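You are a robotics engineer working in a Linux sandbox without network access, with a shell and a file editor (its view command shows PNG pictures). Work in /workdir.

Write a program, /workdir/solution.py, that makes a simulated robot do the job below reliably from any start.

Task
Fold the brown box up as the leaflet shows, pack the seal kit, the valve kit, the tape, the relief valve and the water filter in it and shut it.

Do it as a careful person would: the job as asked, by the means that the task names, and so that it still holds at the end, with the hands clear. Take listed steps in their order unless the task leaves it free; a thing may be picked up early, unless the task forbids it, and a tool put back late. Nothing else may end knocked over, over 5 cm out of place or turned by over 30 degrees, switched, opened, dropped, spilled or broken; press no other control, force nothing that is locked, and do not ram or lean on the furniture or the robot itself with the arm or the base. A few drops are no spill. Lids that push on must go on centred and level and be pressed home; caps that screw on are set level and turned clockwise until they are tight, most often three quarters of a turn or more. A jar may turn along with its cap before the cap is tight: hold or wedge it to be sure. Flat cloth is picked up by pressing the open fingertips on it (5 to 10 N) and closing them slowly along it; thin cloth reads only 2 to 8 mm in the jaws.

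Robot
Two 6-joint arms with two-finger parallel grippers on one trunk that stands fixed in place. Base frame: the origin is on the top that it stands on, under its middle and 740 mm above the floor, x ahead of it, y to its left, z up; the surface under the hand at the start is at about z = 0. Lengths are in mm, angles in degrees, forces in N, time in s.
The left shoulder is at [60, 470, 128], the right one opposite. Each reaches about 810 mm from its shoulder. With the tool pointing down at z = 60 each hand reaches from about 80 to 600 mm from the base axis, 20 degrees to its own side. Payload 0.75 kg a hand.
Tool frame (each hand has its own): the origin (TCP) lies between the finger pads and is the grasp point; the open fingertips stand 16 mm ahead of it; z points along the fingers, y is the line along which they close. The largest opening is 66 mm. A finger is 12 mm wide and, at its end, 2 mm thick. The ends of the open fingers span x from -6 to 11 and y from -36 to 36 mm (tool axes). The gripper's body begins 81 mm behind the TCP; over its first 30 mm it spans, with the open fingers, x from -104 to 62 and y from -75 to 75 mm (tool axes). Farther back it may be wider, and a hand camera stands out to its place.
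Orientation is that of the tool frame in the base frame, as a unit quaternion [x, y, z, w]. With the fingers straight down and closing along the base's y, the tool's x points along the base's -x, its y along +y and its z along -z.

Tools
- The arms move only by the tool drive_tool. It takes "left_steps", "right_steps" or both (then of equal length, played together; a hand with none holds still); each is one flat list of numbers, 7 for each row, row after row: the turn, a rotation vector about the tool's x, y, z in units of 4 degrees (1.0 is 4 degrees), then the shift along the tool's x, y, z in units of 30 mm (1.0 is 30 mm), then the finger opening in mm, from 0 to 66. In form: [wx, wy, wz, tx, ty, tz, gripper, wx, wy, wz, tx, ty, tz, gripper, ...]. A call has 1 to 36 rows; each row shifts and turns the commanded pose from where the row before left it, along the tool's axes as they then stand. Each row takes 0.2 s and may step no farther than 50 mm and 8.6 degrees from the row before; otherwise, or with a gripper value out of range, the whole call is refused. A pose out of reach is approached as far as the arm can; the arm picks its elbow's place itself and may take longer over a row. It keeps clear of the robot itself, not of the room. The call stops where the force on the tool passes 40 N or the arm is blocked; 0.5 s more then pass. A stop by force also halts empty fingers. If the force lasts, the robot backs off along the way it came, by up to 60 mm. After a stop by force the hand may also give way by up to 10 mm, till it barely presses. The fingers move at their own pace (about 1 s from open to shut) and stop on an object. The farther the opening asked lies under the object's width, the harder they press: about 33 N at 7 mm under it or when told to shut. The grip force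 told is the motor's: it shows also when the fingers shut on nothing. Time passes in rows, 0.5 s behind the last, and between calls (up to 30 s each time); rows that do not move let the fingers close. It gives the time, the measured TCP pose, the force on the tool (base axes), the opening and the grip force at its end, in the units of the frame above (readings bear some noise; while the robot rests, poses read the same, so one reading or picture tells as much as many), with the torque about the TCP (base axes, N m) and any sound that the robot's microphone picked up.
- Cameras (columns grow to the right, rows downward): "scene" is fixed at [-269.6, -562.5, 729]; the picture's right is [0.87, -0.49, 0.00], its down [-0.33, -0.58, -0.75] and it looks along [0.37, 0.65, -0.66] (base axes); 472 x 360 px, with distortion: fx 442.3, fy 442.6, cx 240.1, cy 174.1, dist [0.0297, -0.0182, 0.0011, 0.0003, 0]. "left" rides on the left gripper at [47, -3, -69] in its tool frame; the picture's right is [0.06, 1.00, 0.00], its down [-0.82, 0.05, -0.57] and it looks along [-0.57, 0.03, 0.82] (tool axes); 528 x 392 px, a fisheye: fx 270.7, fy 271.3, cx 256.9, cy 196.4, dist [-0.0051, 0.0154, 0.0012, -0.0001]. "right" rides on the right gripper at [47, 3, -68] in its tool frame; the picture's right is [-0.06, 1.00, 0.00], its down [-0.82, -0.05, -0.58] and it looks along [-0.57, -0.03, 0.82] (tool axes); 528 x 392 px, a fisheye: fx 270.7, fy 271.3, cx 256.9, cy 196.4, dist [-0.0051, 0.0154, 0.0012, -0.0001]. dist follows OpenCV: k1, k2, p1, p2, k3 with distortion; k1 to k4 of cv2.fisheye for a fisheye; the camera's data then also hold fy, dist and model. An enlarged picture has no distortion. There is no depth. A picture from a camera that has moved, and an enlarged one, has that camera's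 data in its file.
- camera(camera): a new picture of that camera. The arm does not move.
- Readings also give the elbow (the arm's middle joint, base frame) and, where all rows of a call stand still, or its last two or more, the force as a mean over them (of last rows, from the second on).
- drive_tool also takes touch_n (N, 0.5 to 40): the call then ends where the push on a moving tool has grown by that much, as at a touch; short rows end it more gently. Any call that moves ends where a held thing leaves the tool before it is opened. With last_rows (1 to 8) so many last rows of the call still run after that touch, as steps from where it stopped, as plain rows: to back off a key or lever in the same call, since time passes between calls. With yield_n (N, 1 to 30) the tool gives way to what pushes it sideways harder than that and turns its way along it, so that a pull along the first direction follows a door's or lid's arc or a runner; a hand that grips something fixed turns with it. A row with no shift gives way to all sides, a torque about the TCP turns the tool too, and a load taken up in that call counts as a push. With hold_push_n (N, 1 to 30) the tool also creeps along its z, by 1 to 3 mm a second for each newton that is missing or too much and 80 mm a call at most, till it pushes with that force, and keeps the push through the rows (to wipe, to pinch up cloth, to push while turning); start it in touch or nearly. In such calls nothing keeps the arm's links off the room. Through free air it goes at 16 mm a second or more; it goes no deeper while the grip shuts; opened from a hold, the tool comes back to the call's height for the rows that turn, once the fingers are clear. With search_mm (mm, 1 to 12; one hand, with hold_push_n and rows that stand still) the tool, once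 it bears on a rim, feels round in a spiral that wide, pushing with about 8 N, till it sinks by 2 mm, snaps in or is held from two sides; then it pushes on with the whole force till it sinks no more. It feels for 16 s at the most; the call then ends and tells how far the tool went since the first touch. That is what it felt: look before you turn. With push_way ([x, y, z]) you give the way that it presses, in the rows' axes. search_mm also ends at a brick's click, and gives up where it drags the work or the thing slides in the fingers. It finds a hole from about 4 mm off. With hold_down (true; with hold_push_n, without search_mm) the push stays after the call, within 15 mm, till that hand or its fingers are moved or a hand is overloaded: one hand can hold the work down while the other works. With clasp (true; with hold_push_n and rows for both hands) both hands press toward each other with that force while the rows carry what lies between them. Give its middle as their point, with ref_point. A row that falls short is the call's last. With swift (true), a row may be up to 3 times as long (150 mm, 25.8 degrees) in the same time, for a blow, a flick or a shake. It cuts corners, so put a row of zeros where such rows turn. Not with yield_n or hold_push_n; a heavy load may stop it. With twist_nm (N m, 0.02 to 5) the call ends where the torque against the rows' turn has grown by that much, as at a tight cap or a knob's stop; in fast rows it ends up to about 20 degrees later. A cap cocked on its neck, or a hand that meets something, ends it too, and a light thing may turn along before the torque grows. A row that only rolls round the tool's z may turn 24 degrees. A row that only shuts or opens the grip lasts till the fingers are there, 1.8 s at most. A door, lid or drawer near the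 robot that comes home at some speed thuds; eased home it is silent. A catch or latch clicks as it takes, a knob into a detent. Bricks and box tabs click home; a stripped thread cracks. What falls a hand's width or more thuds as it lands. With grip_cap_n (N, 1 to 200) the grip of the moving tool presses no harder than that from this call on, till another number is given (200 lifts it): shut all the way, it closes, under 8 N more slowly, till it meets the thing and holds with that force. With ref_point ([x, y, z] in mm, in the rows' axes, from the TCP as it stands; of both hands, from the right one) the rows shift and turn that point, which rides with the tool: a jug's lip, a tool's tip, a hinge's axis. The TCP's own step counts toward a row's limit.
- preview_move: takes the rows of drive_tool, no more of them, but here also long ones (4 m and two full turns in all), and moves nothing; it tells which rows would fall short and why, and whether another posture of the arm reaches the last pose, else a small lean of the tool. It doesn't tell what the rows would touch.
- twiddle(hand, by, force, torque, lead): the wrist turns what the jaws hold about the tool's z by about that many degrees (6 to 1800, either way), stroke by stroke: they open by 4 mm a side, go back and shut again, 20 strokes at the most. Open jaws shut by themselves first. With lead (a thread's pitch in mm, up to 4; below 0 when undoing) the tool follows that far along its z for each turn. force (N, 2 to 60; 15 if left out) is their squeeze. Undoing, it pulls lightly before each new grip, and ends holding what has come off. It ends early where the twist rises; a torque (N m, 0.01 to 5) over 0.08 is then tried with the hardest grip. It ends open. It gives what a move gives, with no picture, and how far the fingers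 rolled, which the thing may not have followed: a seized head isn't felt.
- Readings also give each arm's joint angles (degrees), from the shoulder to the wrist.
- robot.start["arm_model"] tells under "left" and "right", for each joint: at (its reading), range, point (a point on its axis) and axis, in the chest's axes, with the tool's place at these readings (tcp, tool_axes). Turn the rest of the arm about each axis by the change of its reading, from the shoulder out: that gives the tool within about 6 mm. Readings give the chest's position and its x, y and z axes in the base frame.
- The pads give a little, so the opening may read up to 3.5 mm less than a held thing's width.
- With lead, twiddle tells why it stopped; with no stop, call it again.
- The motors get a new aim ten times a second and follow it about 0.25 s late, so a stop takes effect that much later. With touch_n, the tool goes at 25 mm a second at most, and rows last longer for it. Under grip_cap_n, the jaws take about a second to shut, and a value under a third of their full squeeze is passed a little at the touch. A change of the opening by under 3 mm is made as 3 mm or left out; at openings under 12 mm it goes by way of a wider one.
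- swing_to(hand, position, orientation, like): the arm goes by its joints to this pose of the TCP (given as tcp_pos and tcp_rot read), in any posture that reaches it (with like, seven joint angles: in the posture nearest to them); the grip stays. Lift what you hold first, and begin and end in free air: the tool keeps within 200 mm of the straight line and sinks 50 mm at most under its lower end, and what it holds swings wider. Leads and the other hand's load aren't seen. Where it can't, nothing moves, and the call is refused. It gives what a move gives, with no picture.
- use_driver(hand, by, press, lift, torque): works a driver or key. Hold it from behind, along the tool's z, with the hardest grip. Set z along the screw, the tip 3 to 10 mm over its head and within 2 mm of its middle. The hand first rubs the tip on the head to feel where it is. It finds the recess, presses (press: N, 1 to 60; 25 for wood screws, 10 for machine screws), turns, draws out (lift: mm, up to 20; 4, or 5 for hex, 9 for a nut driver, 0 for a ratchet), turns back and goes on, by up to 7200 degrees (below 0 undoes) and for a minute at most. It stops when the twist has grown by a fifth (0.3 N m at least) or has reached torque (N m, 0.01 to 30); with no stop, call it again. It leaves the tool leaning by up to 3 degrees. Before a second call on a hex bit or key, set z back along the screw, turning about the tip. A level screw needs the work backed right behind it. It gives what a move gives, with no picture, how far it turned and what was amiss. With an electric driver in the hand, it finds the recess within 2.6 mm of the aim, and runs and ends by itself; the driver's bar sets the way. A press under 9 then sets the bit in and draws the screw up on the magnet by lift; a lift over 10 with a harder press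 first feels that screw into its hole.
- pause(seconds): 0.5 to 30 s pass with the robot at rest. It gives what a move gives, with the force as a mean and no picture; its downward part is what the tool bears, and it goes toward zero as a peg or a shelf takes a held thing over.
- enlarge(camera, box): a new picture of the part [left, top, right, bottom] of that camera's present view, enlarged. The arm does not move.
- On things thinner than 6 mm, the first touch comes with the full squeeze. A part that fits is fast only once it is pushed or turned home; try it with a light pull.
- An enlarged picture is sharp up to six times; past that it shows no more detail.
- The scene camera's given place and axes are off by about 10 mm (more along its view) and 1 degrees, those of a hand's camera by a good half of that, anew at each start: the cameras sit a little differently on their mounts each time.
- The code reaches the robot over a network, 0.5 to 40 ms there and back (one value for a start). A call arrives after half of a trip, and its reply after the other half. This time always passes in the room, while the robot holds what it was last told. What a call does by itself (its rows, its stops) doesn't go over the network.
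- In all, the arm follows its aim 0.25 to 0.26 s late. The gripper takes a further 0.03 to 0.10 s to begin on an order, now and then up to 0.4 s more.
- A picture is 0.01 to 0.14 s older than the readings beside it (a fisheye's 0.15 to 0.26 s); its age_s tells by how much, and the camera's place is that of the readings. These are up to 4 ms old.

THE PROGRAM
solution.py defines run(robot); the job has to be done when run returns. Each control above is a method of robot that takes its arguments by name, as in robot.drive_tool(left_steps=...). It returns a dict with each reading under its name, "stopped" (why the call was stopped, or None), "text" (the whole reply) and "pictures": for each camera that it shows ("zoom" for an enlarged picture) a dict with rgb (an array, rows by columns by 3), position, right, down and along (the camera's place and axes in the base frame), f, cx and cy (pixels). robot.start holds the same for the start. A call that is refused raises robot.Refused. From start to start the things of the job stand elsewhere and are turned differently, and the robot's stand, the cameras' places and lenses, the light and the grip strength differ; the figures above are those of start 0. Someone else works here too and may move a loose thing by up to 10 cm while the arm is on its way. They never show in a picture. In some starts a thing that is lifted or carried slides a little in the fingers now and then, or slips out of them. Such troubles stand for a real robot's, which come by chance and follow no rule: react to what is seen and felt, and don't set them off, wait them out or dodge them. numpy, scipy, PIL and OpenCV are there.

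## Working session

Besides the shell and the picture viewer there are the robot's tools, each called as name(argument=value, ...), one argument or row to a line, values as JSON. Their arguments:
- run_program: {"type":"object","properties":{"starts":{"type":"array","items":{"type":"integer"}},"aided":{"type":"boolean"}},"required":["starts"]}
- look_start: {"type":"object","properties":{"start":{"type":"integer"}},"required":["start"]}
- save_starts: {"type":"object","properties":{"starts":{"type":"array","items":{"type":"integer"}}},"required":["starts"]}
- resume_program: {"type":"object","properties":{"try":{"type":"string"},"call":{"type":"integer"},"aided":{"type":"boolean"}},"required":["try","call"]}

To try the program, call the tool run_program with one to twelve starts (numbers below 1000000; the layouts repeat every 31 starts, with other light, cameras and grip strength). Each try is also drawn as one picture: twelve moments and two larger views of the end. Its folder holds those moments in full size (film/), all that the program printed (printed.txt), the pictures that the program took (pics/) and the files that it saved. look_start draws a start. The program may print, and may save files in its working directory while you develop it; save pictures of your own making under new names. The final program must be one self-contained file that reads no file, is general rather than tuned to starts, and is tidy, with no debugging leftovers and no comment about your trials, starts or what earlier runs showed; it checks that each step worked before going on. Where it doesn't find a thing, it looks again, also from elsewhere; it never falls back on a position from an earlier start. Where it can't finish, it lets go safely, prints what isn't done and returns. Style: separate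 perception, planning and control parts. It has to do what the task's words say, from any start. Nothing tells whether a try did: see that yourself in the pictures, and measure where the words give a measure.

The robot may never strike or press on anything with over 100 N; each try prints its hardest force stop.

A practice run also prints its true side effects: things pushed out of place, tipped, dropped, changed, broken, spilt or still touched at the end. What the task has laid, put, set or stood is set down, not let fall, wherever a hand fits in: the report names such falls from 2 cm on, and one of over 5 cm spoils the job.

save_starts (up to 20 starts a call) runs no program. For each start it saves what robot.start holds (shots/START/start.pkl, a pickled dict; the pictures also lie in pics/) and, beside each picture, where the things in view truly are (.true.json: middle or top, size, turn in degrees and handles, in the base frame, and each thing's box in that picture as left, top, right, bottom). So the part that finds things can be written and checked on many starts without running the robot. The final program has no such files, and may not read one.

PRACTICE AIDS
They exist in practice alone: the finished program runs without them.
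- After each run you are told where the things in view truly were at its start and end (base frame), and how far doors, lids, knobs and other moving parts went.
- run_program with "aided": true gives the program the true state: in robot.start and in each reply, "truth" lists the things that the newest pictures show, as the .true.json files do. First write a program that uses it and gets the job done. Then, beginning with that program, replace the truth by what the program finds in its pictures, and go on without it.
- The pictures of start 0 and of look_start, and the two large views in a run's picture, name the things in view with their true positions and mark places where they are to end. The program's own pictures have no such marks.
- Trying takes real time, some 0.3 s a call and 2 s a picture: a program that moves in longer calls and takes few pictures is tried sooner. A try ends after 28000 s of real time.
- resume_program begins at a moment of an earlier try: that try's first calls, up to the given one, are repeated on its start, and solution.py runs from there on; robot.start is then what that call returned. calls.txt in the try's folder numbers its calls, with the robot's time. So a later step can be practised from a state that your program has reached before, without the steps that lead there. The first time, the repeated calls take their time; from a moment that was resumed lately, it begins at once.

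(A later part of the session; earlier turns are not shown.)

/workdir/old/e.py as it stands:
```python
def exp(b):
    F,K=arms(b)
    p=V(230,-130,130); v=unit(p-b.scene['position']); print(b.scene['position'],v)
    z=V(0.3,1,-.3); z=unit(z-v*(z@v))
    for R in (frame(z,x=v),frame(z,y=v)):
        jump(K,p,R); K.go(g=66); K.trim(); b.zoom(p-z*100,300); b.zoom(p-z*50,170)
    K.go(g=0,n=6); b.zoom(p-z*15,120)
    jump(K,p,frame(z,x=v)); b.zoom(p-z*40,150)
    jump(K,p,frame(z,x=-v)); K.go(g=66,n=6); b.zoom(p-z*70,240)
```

```bash
cd /workdir && ls && wc -l src/*.py dev/*.py && cat mk.sh log.sh ch.sh dryall.sh && cat dev/e.py
```

```text
ch.sh
dev
dry.py
dryall.sh
last.sh
log.sh
mk.sh
mont.py
old
pics
runs
shots
solution.py
src
src_v1
src_v2
src_v3
src_v4
start0
sub.py
view
   140 src/a_geometry.py
   224 src/b_models.py
   479 src/c_perception.py
   438 src/e_planning.py
   226 src/f_control.py
   275 src/g_cell.py
   618 src/h_job.py
    56 dev/ctl.py
   127 dev/dbg.py
     2 dev/e.py
    40 dev/fit0.py
    26 dev/kin.py
    98 dev/lib0.py
    29 dev/off.py
     2 dev/s2.py
     8 dev/t_lid.py
    17 dev/t_loc.py
    27 dev/t_scan.py
    21 dev/t_sp.py
    17 dev/t_start.py
    17 dev/t_view.py
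  2887 total
cd /workdir; cat src/*.py dev/dbg.py dev/e.py > solution.py; rm -rf /tmp/inst; mkdir -m 777 /tmp/inst
#!/bin/bash
# prints out.txt of every start of the newest run (or run $1)
cd /workdir; n=${1:-$(ls runs | tail -1 | cut -d_ -f1)}; date +%H:%M
for d in runs/${n}_*; do echo "### $d"; grep -v -E "${X:-^calib}" $d/out.txt | grep -E "${G:-.}" | cut -c1-${W:-170} | tail -${N:-60}; done
#!/bin/bash
# dry-runs layout $1 and shows the choices made after checkpoint $2
cd /workdir; CH=${CH:-18} L=99000 python3 dry.py $1 | awk '/CHECKPOINT '$2' /{f=1} f' | cut -c1-150 | awk '/^why/{print p, $0; next} /^(\(|-?[0-9]$)/{p=$0; next} {print}'
#!/bin/bash
# dry-runs the given layouts (default all) and prints, per layout, the best pair merits, berths and any exception
cd /workdir; all=(${@:-$(seq 0 30)}); h=$(( (${#all[@]}+1)/2 ))
(D=a L=99999 python3 dry.py ${all[@]:0:$h} > /tmp/a.txt & D=b L=99999 python3 dry.py ${all[@]:$h} > /tmp/b.txt; wait)
cat /tmp/a.txt /tmp/b.txt | awk '/^==/{printf "\n%s:",$2} /^pair|^slide|^merit/{if($2>-50&&$2<'${M:-11}')printf " %s@%s",$2,s} /^CHECK/{s=$2} /^berth/{if($NF<14)printf " b%s",$NF} /^EXC|^TROUBLE/{printf " %s",substr($0,1,90)}' | grep -v ':$'; echo
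def exp(c,at):
    j=go(c,at)
```

```bash
cd /workdir && cat src/h_job.py | head -420
```

```text
# ======================================================================================
# The job
# ======================================================================================

class Job:
    """The steps of the leaflet, the packing and the shutting."""

    REAR_SPOTS = [vec(x, y, CARD) for x in (-55, -30, 0, 30, 55) for y in (20, 35, 45)]
    LOWERING_STYLES = list(itertools.product((1, -1), (10, 0), (0, -10, 10, -20, 20)))
    LOCKED = {"front": 90, "rim": 82, "inner": 98}

    def __init__(self, cell):
        self.cell = cell
        self.mirror = np.sign(cell.back.kinematics.shoulder[1])
        self.far, self.near = ("right", "left") if self.mirror > 0 else ("left", "right")
        self.packed = {}        # places of the spares that are in, in the box's frame

    @property
    def box(self):
        return self.cell.box

    def expect(self, angles):
        self.cell.room.box = self.box.folded(angles)

    def station(self, x, y, yaw):
        """The box at a place that is given as for a lid that points to the robot's left."""
        yaw = self.box.yaw + wrap(90 - self.mirror * (90 - yaw) - self.box.yaw)
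        return replace(self.box, x=x, y=self.mirror * y, yaw=yaw)

    def take_stand(self, styles, motion, spots, press, boxes, spared, folders=None):
        """Brings one hand over the start of a motion while the other presses the base down at one of the spots.

        Gives the hand that is to move and the style of motion that suits it.
        """
        cell, motions, plans = self.cell, [motion(style) for style in styles], []
        for folder in folders or (cell.back, cell.front):
            holder = cell.other(folder)
            holds = pressing_aims(boxes[0], spots, holder.kinematics.shoulder)
            merit, chosen, hold = best_pair(cell.assess(folder, motions, boxes[:1]),
                                            cell.assess(holder, [[aim] for aim in holds], boxes, spared))
            plans.append((merit, chosen, folder, holder, holds[hold]))
            if merit > 12:
                break
        merit, chosen, folder, holder, hold = max(plans, key=lambda plan: plan[0])
        if merit < -6:
            raise Trouble("the hands have no room to work together")
        cell.approach({folder: motions[chosen][0], holder: hold.moved(20 * Z)})
        self.hold(holder, carried(hold, boxes[0], self.box), press)
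        return folder, styles[chosen]

    @staticmethod
    def hold(holder, aim, press):
        holder.follow([aim.moved(3 * Z), aim.moved(ZERO, speed=20), aim.moved(ZERO, force=-press * Z)])

    @staticmethod
    def check_grip(arm, name, least=0.8, most=6.0):
        if not least < arm.read("finger_gap") < most:
            raise Trouble(f"the {name} is not between the fingers")

    def work(self, folder, aims, speed=60.0):
        """Moves the folding hand while the holding hand leans against its push."""
        holder = self.cell.other(folder)
        steps = folder.steps_along(aims, speed)
        against = [(holder.q, replace(holder.aim, force=holder.aim.force * Z - aim.force * vec(0.55, 0.55, 0)))
                   for _, aim in steps]
        return play({folder: steps, holder: against})

    def withdraw(self, heights):
        """Lifts hands straight up to the given heights."""
        play({arm: arm.steps_along([arm.aim.moved(ZERO), arm.aim.moved(max(0, z - arm.aim.point[2]) * Z)], 100)
              for arm, z in heights.items()})

    def lift_edge(self, folder, aims):
        """Runs `lifting_aims` at the height at which the finger feels the table, and lets go."""
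        folder.follow([aims[0].moved(5 * Z), aims[0]])
        level = np.clip(folder.miss()[2], -2, 3) * Z
        show(folder, "down")
        self.work(folder, [replace(aims[1], point=aims[1].point + level)])
        show(folder, "push")
        self.work(folder, [replace(aim, point=aim.point + level) for aim in aims[2:]])
        show(folder, "lift")
        self.work(folder, [aim.moved(12 * unit(aims[0].point - aims[1].point)) for aim in aims[:3:-1]], 90)

    def overfold(self, folder, name, style):
        """Pushes a side far over, holds it until the crease has set and backs off along the same way."""
        aims, outward = folding_aims(self.box, name, *style, 156), self.box.axes @ vec(*PANELS[name].outward, 0)
        folder.follow([aims[0].moved(12 * outward + 12 * Z)], rest=3)
        self.work(folder, [aims[0].moved(7 * outward)] + aims)
        show(folder, "over")
        unloaded = folder.bias
        for _ in range(3):
            self.cell.wait(2)
            folder.trim()
            self.work(folder, aims[-1:])
        show(folder, "held")
        self.expect({name: 91, **{ear: -36 for ear in PANELS if PANELS[ear].parent == name}})
        aims = folding_aims(self.box, name, *style, 156)
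        self.work(folder, [aim.moved(4 * outward) for aim in aims[::-3]] + [aims[0].moved(12 * outward + 30 * Z)], 90)
        folder.bias = unloaded

    def draw_out(self):
        """The back hand presses on the flat blank and draws it away from the mast, as far as the leaflet allows."""
        cell, arm, box = self.cell, self.cell.back, self.box
        goal = self.station(94, 186, 0)
        goal = goal.moved(min(0, cell.room.things_distance(EDGES.place(goal)[0]).min() - 60) * X)
        if box.x > goal.x - 12:
            return
        holds = pressing_aims(box, [vec(0, 0, CARD)], arm.kinematics.shoulder)
        hold = holds[cell.assess(arm, [[aim, carried(aim, box, goal)] for aim in holds])[0].argmax()]
        cell.approach({arm: hold.moved(20 * Z)})
        self.hold(arm, hold, 9)
        there = carried(hold, box, goal)
        arm.follow([replace(there, force=5 * unit(there.point - hold.point) - 9 * Z)], 30, rest=2)
        show(arm, "drawn")
        self.withdraw({arm: 90})
        cell.room.box = goal
        cell.measure(slack=12)
        if self.box.x < goal.x - 15:
            raise Trouble("the blank has not come along")

    def fold_side(self, name):
        """Leaflet step 2."""
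        cell = self.cell

        def lifting(style):
            return lifting_aims(self.box, name, name, *style, 48, (27, 22))

        def motion(style):
            aims = folding_aims(self.box.folded({name: max(24, self.box.angles[name])}), name, *style, 156)[::3]
            aims = lifting(style)[::4] + aims if self.box.angles[name] < 15 else aims
            return [aims[0].moved(28 * Z)] + aims

        spots = [PANELS[name].spot(-inside, along, CARD) for inside in (105, 120, 135, 150) for along in (-15, 0, 15)]
        folder, style = self.take_stand(list(itertools.product((0, -15, 15), (1, -1))), motion, spots, 28,
                                        [self.box, self.box.folded({name: 156})], [])
        cell.measure()
        folds = 0
        for _ in range(6):
            if self.box.angles[name] < 15:
                self.lift_edge(folder, lifting(style))
                self.expect({name: 19})
            else:
                self.overfold(folder, name, style)
                folds += 1
            cell.measure([name])
            if folds and self.box.angles[name] > (82 if folds == 1 else 62):
                self.expect({name: 92})
                self.withdraw({cell.other(folder): 25, folder: 75})
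                return
        raise Trouble(f"the {name} does not stand")

    def fold_ear(self, name):
        """Leaflet step 3."""
        cell, wall = self.cell, PANELS[name].parent
        up = vec(*PANELS[wall].outward, 0)

        def plan(index):
            box = self.box.folded({name: max(0, self.box.angles[name])})
            grip = pinching_aims(box, name, [PANELS[name].spot(44, 0) + 7 * up], -up)[index]
            out, inner = box.directions(name)
            return (grip.moved(-24 * inner - 8 * out, gap=OPEN), replace(grip, gap=40.0),
                    [carried(grip, box, there, name) for there in passing(box, {name: 154}, 23)])

        def motion(index):
            astride, _, turning = plan(index)
            return [astride.backed(40)] + turning[:1] + turning[2::4]

        spots = [vec(x, y, CARD) for x in (-45, 0, 45) for y in (-165, -110, -50, 0, 50, 110)]
        folder, index = self.take_stand(range(10), motion, spots, 18,
                                        [self.box.folded({name: angle}) for angle in (0, 154)], STANDING)
        astride, grip, turning = plan(index)
        folder.follow([astride.backed(30), astride, grip])
        folder.grip(0, grip_cap_n=10)
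        show(folder, "grip")
        self.check_grip(folder, name)
        self.expect({name: 40})
        self.work(folder, turning)
        cell.wait(6)
        show(folder, "held")
        self.check_grip(folder, name)
        self.expect({name: 89})
        folder.follow([aim for aim in turning[::-1] if aim.box.angles[name] > 88])
        folder.grip(26, grip_cap_n=200)
        folder.follow([folder.aim.backed(45)], 100)
        self.withdraw({cell.other(folder): 25})
        cell.measure()

    def lift_front(self):
        """Leaflet step 4."""
        cell = self.cell
        if sliding_room(cell.room, self.box, vec(self.box.x, self.box.y, self.box.yaw)[None], FRONT)[0] < 6:
            self.slide_to(170, 190, 0, FRONT)

        def lifting(box, side):
            if box.point("inner", PANELS["inner"].spot(50, 0))[2] < 7:
                return lifting_aims(box.folded({"front": 0}), "front", "inner", 0, side, 42, (18, 8))
            return lifting_aims(box, "front", "inner", 0, side, 84, (5, 0), lean=26)

        def motion(side):
            aims = lifting(self.box, side)
            return [aims[0].moved(25 * Z)] + aims[::4] + lifting(self.box.folded({"front": 9}), side)[::4]

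        folder, side = self.take_stand((1, -1), motion, self.REAR_SPOTS, 22, [self.box], STANDING, [cell.front])
        for _ in range(6):
            self.lift_edge(folder, lifting(self.box, side))
            self.expect({"front": 40 if self.box.angles["front"] > 3 else 9})
            cell.measure(["front"])
            if self.box.angles["front"] > 30:
                self.withdraw({cell.back: 70, folder: 75})
                return
        raise Trouble("the front wall does not rise")

    def roll_front(self):
        """Leaflet steps 5 and 6."""
        cell, outward = self.cell, self.box.axes @ -Y

        def motion(side):
            return [rolling_aims(self.box, side)[0].moved(16 * outward + 5 * Z)] + rolling_aims(self.box, side)[::3]

        folder, side = self.take_stand((1, -1), motion, self.REAR_SPOTS, 22, [self.box], STANDING, [cell.front])
        cell.measure([], ["front"])
        aims = rolling_aims(self.box, side)
        folder.follow([aims[0].moved(7 * outward)])
        self.work(folder, aims[:6])
        self.work(folder, aims[6:], 30)
        show(folder, "rolled")
        self.expect(self.LOCKED)
        clicks = 0
        for lean in (0, 9) * 5:
            if clicks < 2:
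                clicks += folder.follow([latching_aim(self.box, side, lean)], 8, rest=2).count("click")
                show(folder, lean)
        folder.grip(30)
        self.withdraw({cell.back: 70, folder: 70})
        cell.measure(["front"] if clicks < 2 else [])
        if self.box.angles["front"] < 82:
            self.expect({"rim": 45, "inner": 55})
            raise Trouble("the tabs have not clicked home")
        self.expect(self.LOCKED)

    def take_front(self):
        """The front hand pinches the double wall."""
        cell, arm = self.cell, self.cell.front

        def motion(side):
            grip = Aim(self.box.at(0, -78, 28), across(self.box, "front", 2, side), 30.0)
            return [grip.backed(40), grip]

        side = cell.choose(arm, (1, -1), motion)
        cell.approach({arm: motion(side)[0]})
        arm.follow(motion(side))
        arm.grip(0)
        self.check_grip(arm, "front wall", 5, 13)
        return motion(side)[1]

    def draw_lid_up(self):
        """The back hand takes the lid of the rocked box by its flap and swings it up."""
        cell, holder, folder = self.cell, self.cell.front, self.cell.back

        def motion(style):
            aims = drawing_aims(self.box, *style)
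            return [aims[0].backed(40)] + aims

        style = cell.choose(folder, list(itertools.product((0, -60, 60), range(10), (18, 28))), motion)
        cell.approach({folder: motion(style)[0]}, ["back"])
        grip, *aims = drawing_aims(self.box, *style)
        folder.follow([grip])
        folder.grip(0)
        show(folder, "grip")
        self.check_grip(folder, "flap")
        together({folder: aims, holder: [replace(carried(holder.aim, self.box, aim.box), force=aim.force * vec(-1, -1, 0))
                                         for aim in aims]}, 70)
        cell.wait(5)
        show(folder, "up")
        self.check_grip(folder, "flap")
        self.release_panel(folder, "flap", {"back": 42, "lid": self.box.angles["lid"], "flap": 0})

    def raise_back(self):
        """Leaflet step 7. The front hand keeps hold of the box and rocks it, which takes the lid off the table."""
        cell, holder = self.cell, self.cell.front
        cell.travel({cell.back: cell.resting(cell.back)})
        hold, level = replace(self.take_front(), gap=None), self.box
        cell.room.box = level.tipped(-20, "front")
        try:
            holder.follow([carried(hold, level, self.box)], 15)
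            show(holder, "rocked")
            self.draw_lid_up()
        except Trouble:
            cell.let_go(cell.back)
            cell.room.box = level
            raise
        finally:
            holder.follow([hold], 30)
        holder.grip(30)
        self.withdraw({holder: 70})
        cell.measure(["lid"], slack=8)
        if self.box.angles["back"] < 15 or self.box.lid_slope < 32:
            raise Trouble("the back wall does not stand")

    def press_base(self):
        """The front hand holds the box down near its back wall, leaning out of the other hand's way."""
        cell, arm, box = self.cell, self.cell.front, self.box
        if arm.aim.force[2] < -20:
            return
        holds = [aim for aim in pressing_aims(box, [vec(0, 60, CARD)], arm.kinematics.shoulder)
                 if aim.tool[:, 2] @ box.axes @ Y > 0.33]
        hold = holds[cell.assess(arm, [[aim] for aim in holds], spared=HINGES)[0].argmax()]
        cell.approach({arm: hold.backed(40)})
        self.hold(arm, carried(hold, box, self.box), 31)
        cell.measure([], ["back", "lid"])

    def turn_panel(self, folder, name, grip, stages, seconds, resting):
        """Pinches a panel, takes it through the stages, holds it there and lets it go where it rests."""
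        box = self.box
        folder.follow([grip])
        folder.grip(0)
        show(folder, "grip")
        self.check_grip(folder, name)
        self.work(folder, [carried(grip, box, there, name) for there in stages])
        self.cell.wait(seconds)
        show(folder, "held")
        self.check_grip(folder, name)
        self.release_panel(folder, name, resting)

    def release_panel(self, folder, name, resting):
        """Takes a held panel to where it rests and lets it go."""
        held = folder.aim
        folder.follow([carried(held, held.box, there, name) for there in passing(held.box, resting, 8)])
        self.cell.room.box = folder.aim.box
        folder.grip(30)
        folder.follow([folder.aim.backed(32)])
        show(folder, "off")

    def raise_wing(self, name):
        cell, folder, box = self.cell, self.cell.back, self.box
        stages, out = passing(box, {name: 116}, 19), PANELS[name].outward[0]
        grips = [replace(grip, gap=50.0) for grip in
                 pinching_aims(box, name, [vec(out * 134, 257, 0)], -Y, -out * vec(-8, 0, 6, 13, 25))]
        grip = grips[cell.choose(folder, range(len(grips)), lambda index: [grips[index].backed(40)] + [
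            carried(grips[index], box, there, name) for there in stages[::3]])]
        cell.travel({folder: grip.backed(40)})
        folder.trim()
        self.turn_panel(folder, name, grip, stages, 4, {name: 65})

    def fold_wing(self, name):
        """Leaflet step 8, first half."""
        self.press_base()
        if self.box.angles[name] < 50:
            self.raise_wing(name)
        cell, folder = self.cell, self.cell.back
        aims = creasing_aims(self.box, name, *cell.choose(folder, list(itertools.product((1, -1), (2, 8, 16, 24))),
                                                          lambda style: creasing_aims(self.box, name, *style)))
        cell.travel({folder: aims[0]})
        folder.trim()
        self.work(folder, aims[:4])
        show(folder, "swept")
        self.work(folder, aims[4:])
        cell.wait(6)
        show(folder, f"flat {folder.read('finger_gap')} {folder.read('finger_force')}")
        self.check_grip(folder, name, 3.2, 9)
        folder.grip(22)
        self.work(folder, [aim.moved(ZERO) for aim in aims[3::-1]])
        show(folder, "out")
        self.expect({name: 101})
        cell.measure([name], ["back", "lid"])
        if self.box.angles[name] < 80:
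            raise Trouble(f"the {name} has sprung back")

    def fold_flap(self):
        """Leaflet step 8, second half. The lid is laid back meanwhile, which spares the wrist."""
        self.press_base()
        cell, folder, box = self.cell, self.cell.back, self.box

        def plan(style):
            along, index, back = style
            grip = pinching_aims(box, "flap", [vec(along, 316, 0)], -Y, (0, -18, 18))[index]
            return replace(grip, gap=50.0), passing(box, {"flap": 112, "back": back}, 16)

        def motion(style):
            grip, stages = plan(style)
            return [grip.backed(40)] + [carried(grip, box, there, "flap") for there in stages[::3]]

        grip, stages = plan(cell.choose(folder, list(itertools.product((0, -45, 45), range(6), (32, 22, 12))), motion))
        cell.travel({folder: grip.backed(40)})
        folder.trim()
        self.turn_panel(folder, "flap", grip, stages, 6, {"flap": 62, "back": box.angles["back"]})
        cell.measure(["lid"])
        if self.box.angles["flap"] < 35:
            raise Trouble("the flap has sprung back")
        cell.front.follow([cell.front.aim.moved(ZERO), cell.front.aim.backed(40)])
        cell.travel({folder: cell.resting(folder)})

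    def reach_for(self, name, place):
        """Brings the open front hand over a spare and looks again from there; gives the aim to take it at."""
        cell, arm = self.cell, self.cell.front

        def taking(side):
            return taking_aim(place, cell.room.level(place), side, min(OPEN, SPARES[name].size[1] + 20),
                              arm.kinematics.shoulder)

        for _ in range(4):
            place = replace(place, yaw=self.box.yaw + 90) if name == "tape" else place
            side = cell.choose(arm, (1, -1), lambda side: [taking(side).backed(75), taking(side).backed(40)], HINGES)
            cell.travel({arm: taking(side).backed(75, gap=OPEN)})
            arm.trim()
            cell.wait()
            seen = cell.spot_spare(name, [cell.look(arm)], place, 110)
            if not seen:
                place = cell.hunt_spare(name)
                continue
            before, place = place, replace(seen, yaw=place.yaw + (name != "tape") * wrap(seen.yaw - place.yaw, 180))
            if place.off(before) < 25:
                return taking(side)
        raise Trouble(f"the {name} does not stay under the hand")

    def stow(self, name):
        """Carries the held spare to its berth and sets it down; gives the berth in the base frame."""
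        cell, arm, width = self.cell, self.cell.front, SPARES[name].size[1]
```

```bash
cd /workdir && sed -n 420,620p src/h_job.py
```

```text
        cell, arm, width = self.cell, self.cell.front, SPARES[name].size[1]
        berth = free_berth(name, self.packed)

        def motion(side):
            put = taking_aim(self.box.carrying(berth), CARD, side, width + 8, arm.kinematics.shoulder)
            return [put.backed(by, gap=None) for by in (70, 12, 0)]

        for _ in range(3):
            planned, arm.load = self.box, None
            side = cell.choose(arm, (1, -1), lambda side: [replace(aim, gap=width + 8) for aim in motion(side)], HINGES)
            arm.load = SPARES[name]
            cell.travel({arm: motion(side)[0]})
            cell.measure(slack=2)
            self.check_grip(arm, name, width - 8, width + 8)
            if self.box.off(planned) < 12:
                break
        self.set_down(motion(side)[2])
        return self.box.carrying(berth)

    def set_down(self, put):
        """From above the aim, the front hand lowers its load there and leaves it."""
        arm = self.cell.front
        arm.trim()
        arm.follow([put.backed(70), put.backed(12)])
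        arm.trim()
        arm.follow([put], 20)
        gap, arm.load = min(OPEN, arm.read("finger_gap") + 10), None
        show(arm, "put", "x")
        arm.grip(gap, grip_cap_n=200)
        arm.follow([put.backed(70)], 100, rest=1)

    def pack(self, name):
        cell, arm, width = self.cell, self.cell.front, SPARES[name].size[1]
        place = cell.find_spare(name)
        if wall_room(name, self.box.within(place)) < 0:
            take = self.reach_for(name, place)
            arm.follow([take.backed(40), take.backed(25), replace(take, speed=40)], 100)
            arm.grip(0, grip_cap_n=20)
            show(arm, "took", "x")
            self.check_grip(arm, name, width - 8, width + 8)
            arm.load = SPARES[name]
            arm.shift(50 * Z, 100, gap=None)
            try:
                berth = self.stow(name)
            except Trouble:
                if arm.load and arm.grip(0) > width - 8:
                    arm.shift(max(0, 70 - arm.aim.point[2]) * Z, gap=None)
                    cell.travel({arm: take.backed(70, gap=None)})
                    self.set_down(replace(take, gap=None))
                raise
            place = cell.spot_spare(name, [cell.look(arm)], berth, 20, 0.35) or cell.hunt_spare(name)
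            if not cell.room.holds(place):
                raise Trouble(f"the {name} is not in the box")
        self.packed[name] = self.box.within(place)

    def tuck_lid(self):
        """The back hand lowers the lid; the front hand backs the box up, then bends the flap in."""
        cell, presser, tucker = self.cell, self.cell.back, self.cell.front
        cell.travel({tucker: cell.resting(tucker)})
        cell.measure([], ["back", "lid"])

        def lowering():
            return passing(self.box, {"back": 90}, 5) + passing(self.box.folded({"back": 90}), {"lid": 64}, 9)[1:]

        def tucking():
            bending = passing(lowering()[-1], {"flap": 112}, 7)
            return bending + passing(bending[-1], {"lid": 80, "flap": 104}, 5)[1:]

        def stop(style):
            return Aim(self.box.at(0, -89, 38), self.box.axes @ facing(turn(X, style[0]) @ -Z, style[1] * X), 50.0)

        stand = cell.choose(tucker, list(itertools.product((45, 38), (1, -1))), lambda style: [
            replace(stop(style), box=lowering()[-1])] + tucking_aims(tucking(), stop(style).tool)[::3])
        style = cell.choose(presser, self.LOWERING_STYLES, lambda style: lowering_aims(lowering(), *style))
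        behind = 20 * self.box.axes @ Y + 22 * (self.box.lid_slope > 90) * Z
        cell.approach({presser: lowering_aims(lowering(), *style)[0].moved(behind), tucker: stop(stand).backed(20)})
        tucker.follow([stop(stand)], 40)
        aims = lowering_aims(lowering(), *style)
        for part in (aims[:5], aims[5:9], aims[9:12], aims[12:]):
            presser.follow(part, 40)
            show(presser, "part")
            presser.trim()
        cell.room.box = lowering()[-1]
        tucker.follow([stop(stand).backed(40), tucking_aims(tucking(), tucker.aim.tool)[0].backed(35)])
        tucker.trim()
        cell.measure([], ["lid", "flap"])
        aims = tucking_aims(tucking(), tucker.aim.tool)
        tucker.follow(aims[:7], 25)
        show(tucker, "tucked")
        together({tucker: aims[7:], presser: lowering_aims(tucking()[7:], *style)}, 20)
        show(presser, "in")
        tucker.shift(-30 * self.box.axes @ Y + 15 * Z)
        self.expect({"back": 90, "lid": 84, "flap": 92})
        return style

    def shut(self):
        """Leaflet step 9."""
        cell, presser = self.cell, self.cell.back

        def home(style):
            return lowering_aims([self.box.folded({"back": 90, "lid": 91})], *style)[0]

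        if self.box.lid_slope < 167:
            style = self.tuck_lid()
        else:
            style = cell.choose(presser, self.LOWERING_STYLES, lambda style: [home(style)])
            cell.approach({presser: home(style).moved(65 * Z + 8 * self.box.axes @ Y)})
            presser.shift(-40 * Z)
        for push in (0, 5):
            presser.follow([replace(home(style), force=home(style).force - push * Z)], 20, rest=2)
            show(presser, "home")
            if presser.miss()[2] < 1.5:
                break
        self.expect({"back": 89, "lid": 91, "flap": 90})
        presser.follow([presser.aim.moved(ZERO), presser.aim.backed(70)], 30)
        cell.rest()
        cell.wait(5)
        cell.measure(["lid"])
        if self.box.lid_slope < 175:
            raise Trouble("the lid is not down")

    def slide_to(self, x, y, yaw, rising):
        """Takes the box by its far side and slides it to where the `rising` panels have room."""
        cell, arm, wall = self.cell, self.cell.back, f"{self.far} side"
        goal = berth(cell.room, self.station(x, y, yaw), STANDING + rising)
        if self.box.off(goal) < 6:
            return
        places = sliding_way(cell.room, goal, [name for name in HINGES
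                                               if self.box.point(name, PANELS[name].spot(30, 0))[2] > 4])

        def motion(index):
            grip = pinching_aims(self.box, wall, [PANELS[wall].spot(31, along) for along in (0, -30, 30)],
                                 -vec(*PANELS[wall].outward, 0))[index]
            return [grip.backed(45), grip] + [carried(grip, self.box, there.folded({wall: 94}), wall) for there in places]

        index = cell.assess(arm, [motion(index) for index in range(30)])[0].argmax()
        cell.approach({arm: motion(index)[0], cell.front: cell.resting(cell.front)})
        above, grip, *way = motion(index)
        arm.follow([above.backed(-10), grip])
        arm.grip(0)
        self.check_grip(arm, wall)
        arm.follow([aim.moved(Z, gap=None) for aim in (grip, *way)], 70)
        show(arm, "slid")
        arm.grip(grip.gap)
        cell.room.box = goal
        arm.follow([arm.aim.backed(45)], 100)
        cell.measure(slack=8)
        if self.box.off(goal) > 16:
            raise Trouble("the box has not come along")

    def steps(self):
        """What is to be done, in order: its name, how, and which creases are in doubt if it fails."""
        near, far = self.near, self.far
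        ears = [f"{near} front ear", f"{near} back ear", f"{far} back ear", f"{far} front ear"]
        return [("draw the blank out", self.draw_out, []),
                (f"fold the {far} side up", partial(self.fold_side, f"{far} side"), [f"{far} side"]),
                ("slide the blank clear of the mast", partial(self.slide_to, 168, 210, 0, []), []),
                (f"fold the {near} side up", partial(self.fold_side, f"{near} side"), [f"{near} side"]),
                *[(f"fold the {ear} in", partial(self.fold_ear, ear), []) for ear in ears],
                ("fold the front wall up", self.lift_front, ["front"]),
                ("slide the lid clear of the arm", partial(self.slide_to, 175, 30, 5, HINGES), []),
                ("roll the front wall over and lock it", self.roll_front, FRONT),
                ("fold the back wall up", self.raise_back, ["lid"]),
                *[(f"fold the {side} wing in", partial(self.fold_wing, f"{side} wing"), ["lid", f"{side} wing"])
                  for side in (near, far)],
                ("fold the flap in", self.fold_flap, ["lid"]),
                *[(f"pack the {name}", partial(self.pack, name), []) for name in SPARES],
                ("shut the lid", self.shut, ["lid"])]

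    def attempt(self, step, doubtful, tries=5):
        """Runs a step. Where it fails, lets go, looks at the box and runs it again."""
        for left in reversed(range(tries)):
            try:
                return step()
            except Trouble as trouble:
                trace(trouble)
                if not left:
                    raise
                print(f"Trying again: {trouble}.")
                self.cell.let_go(*self.cell.arms.values())
                self.cell.measure(doubtful, slack=8)


def run(robot):
    cell = Cell(robot)
    undone = ["fold the box", "pack it", "shut it"]
    try:
        cell.get_ready()
        job = Job(cell)
        undone = [name for name, _, _ in job.steps()]
        for name, step, doubtful in job.steps():
            job.attempt(step, doubtful)
            undone.remove(name)
        print("The box is folded, packed and shut.")
    except Trouble as trouble:
        cell.let_go(*cell.arms.values())
        with suppress(Trouble):
            cell.rest()
        print(f"Stopped because {trouble}. Not done: {'; '.join(undone)}.")
```

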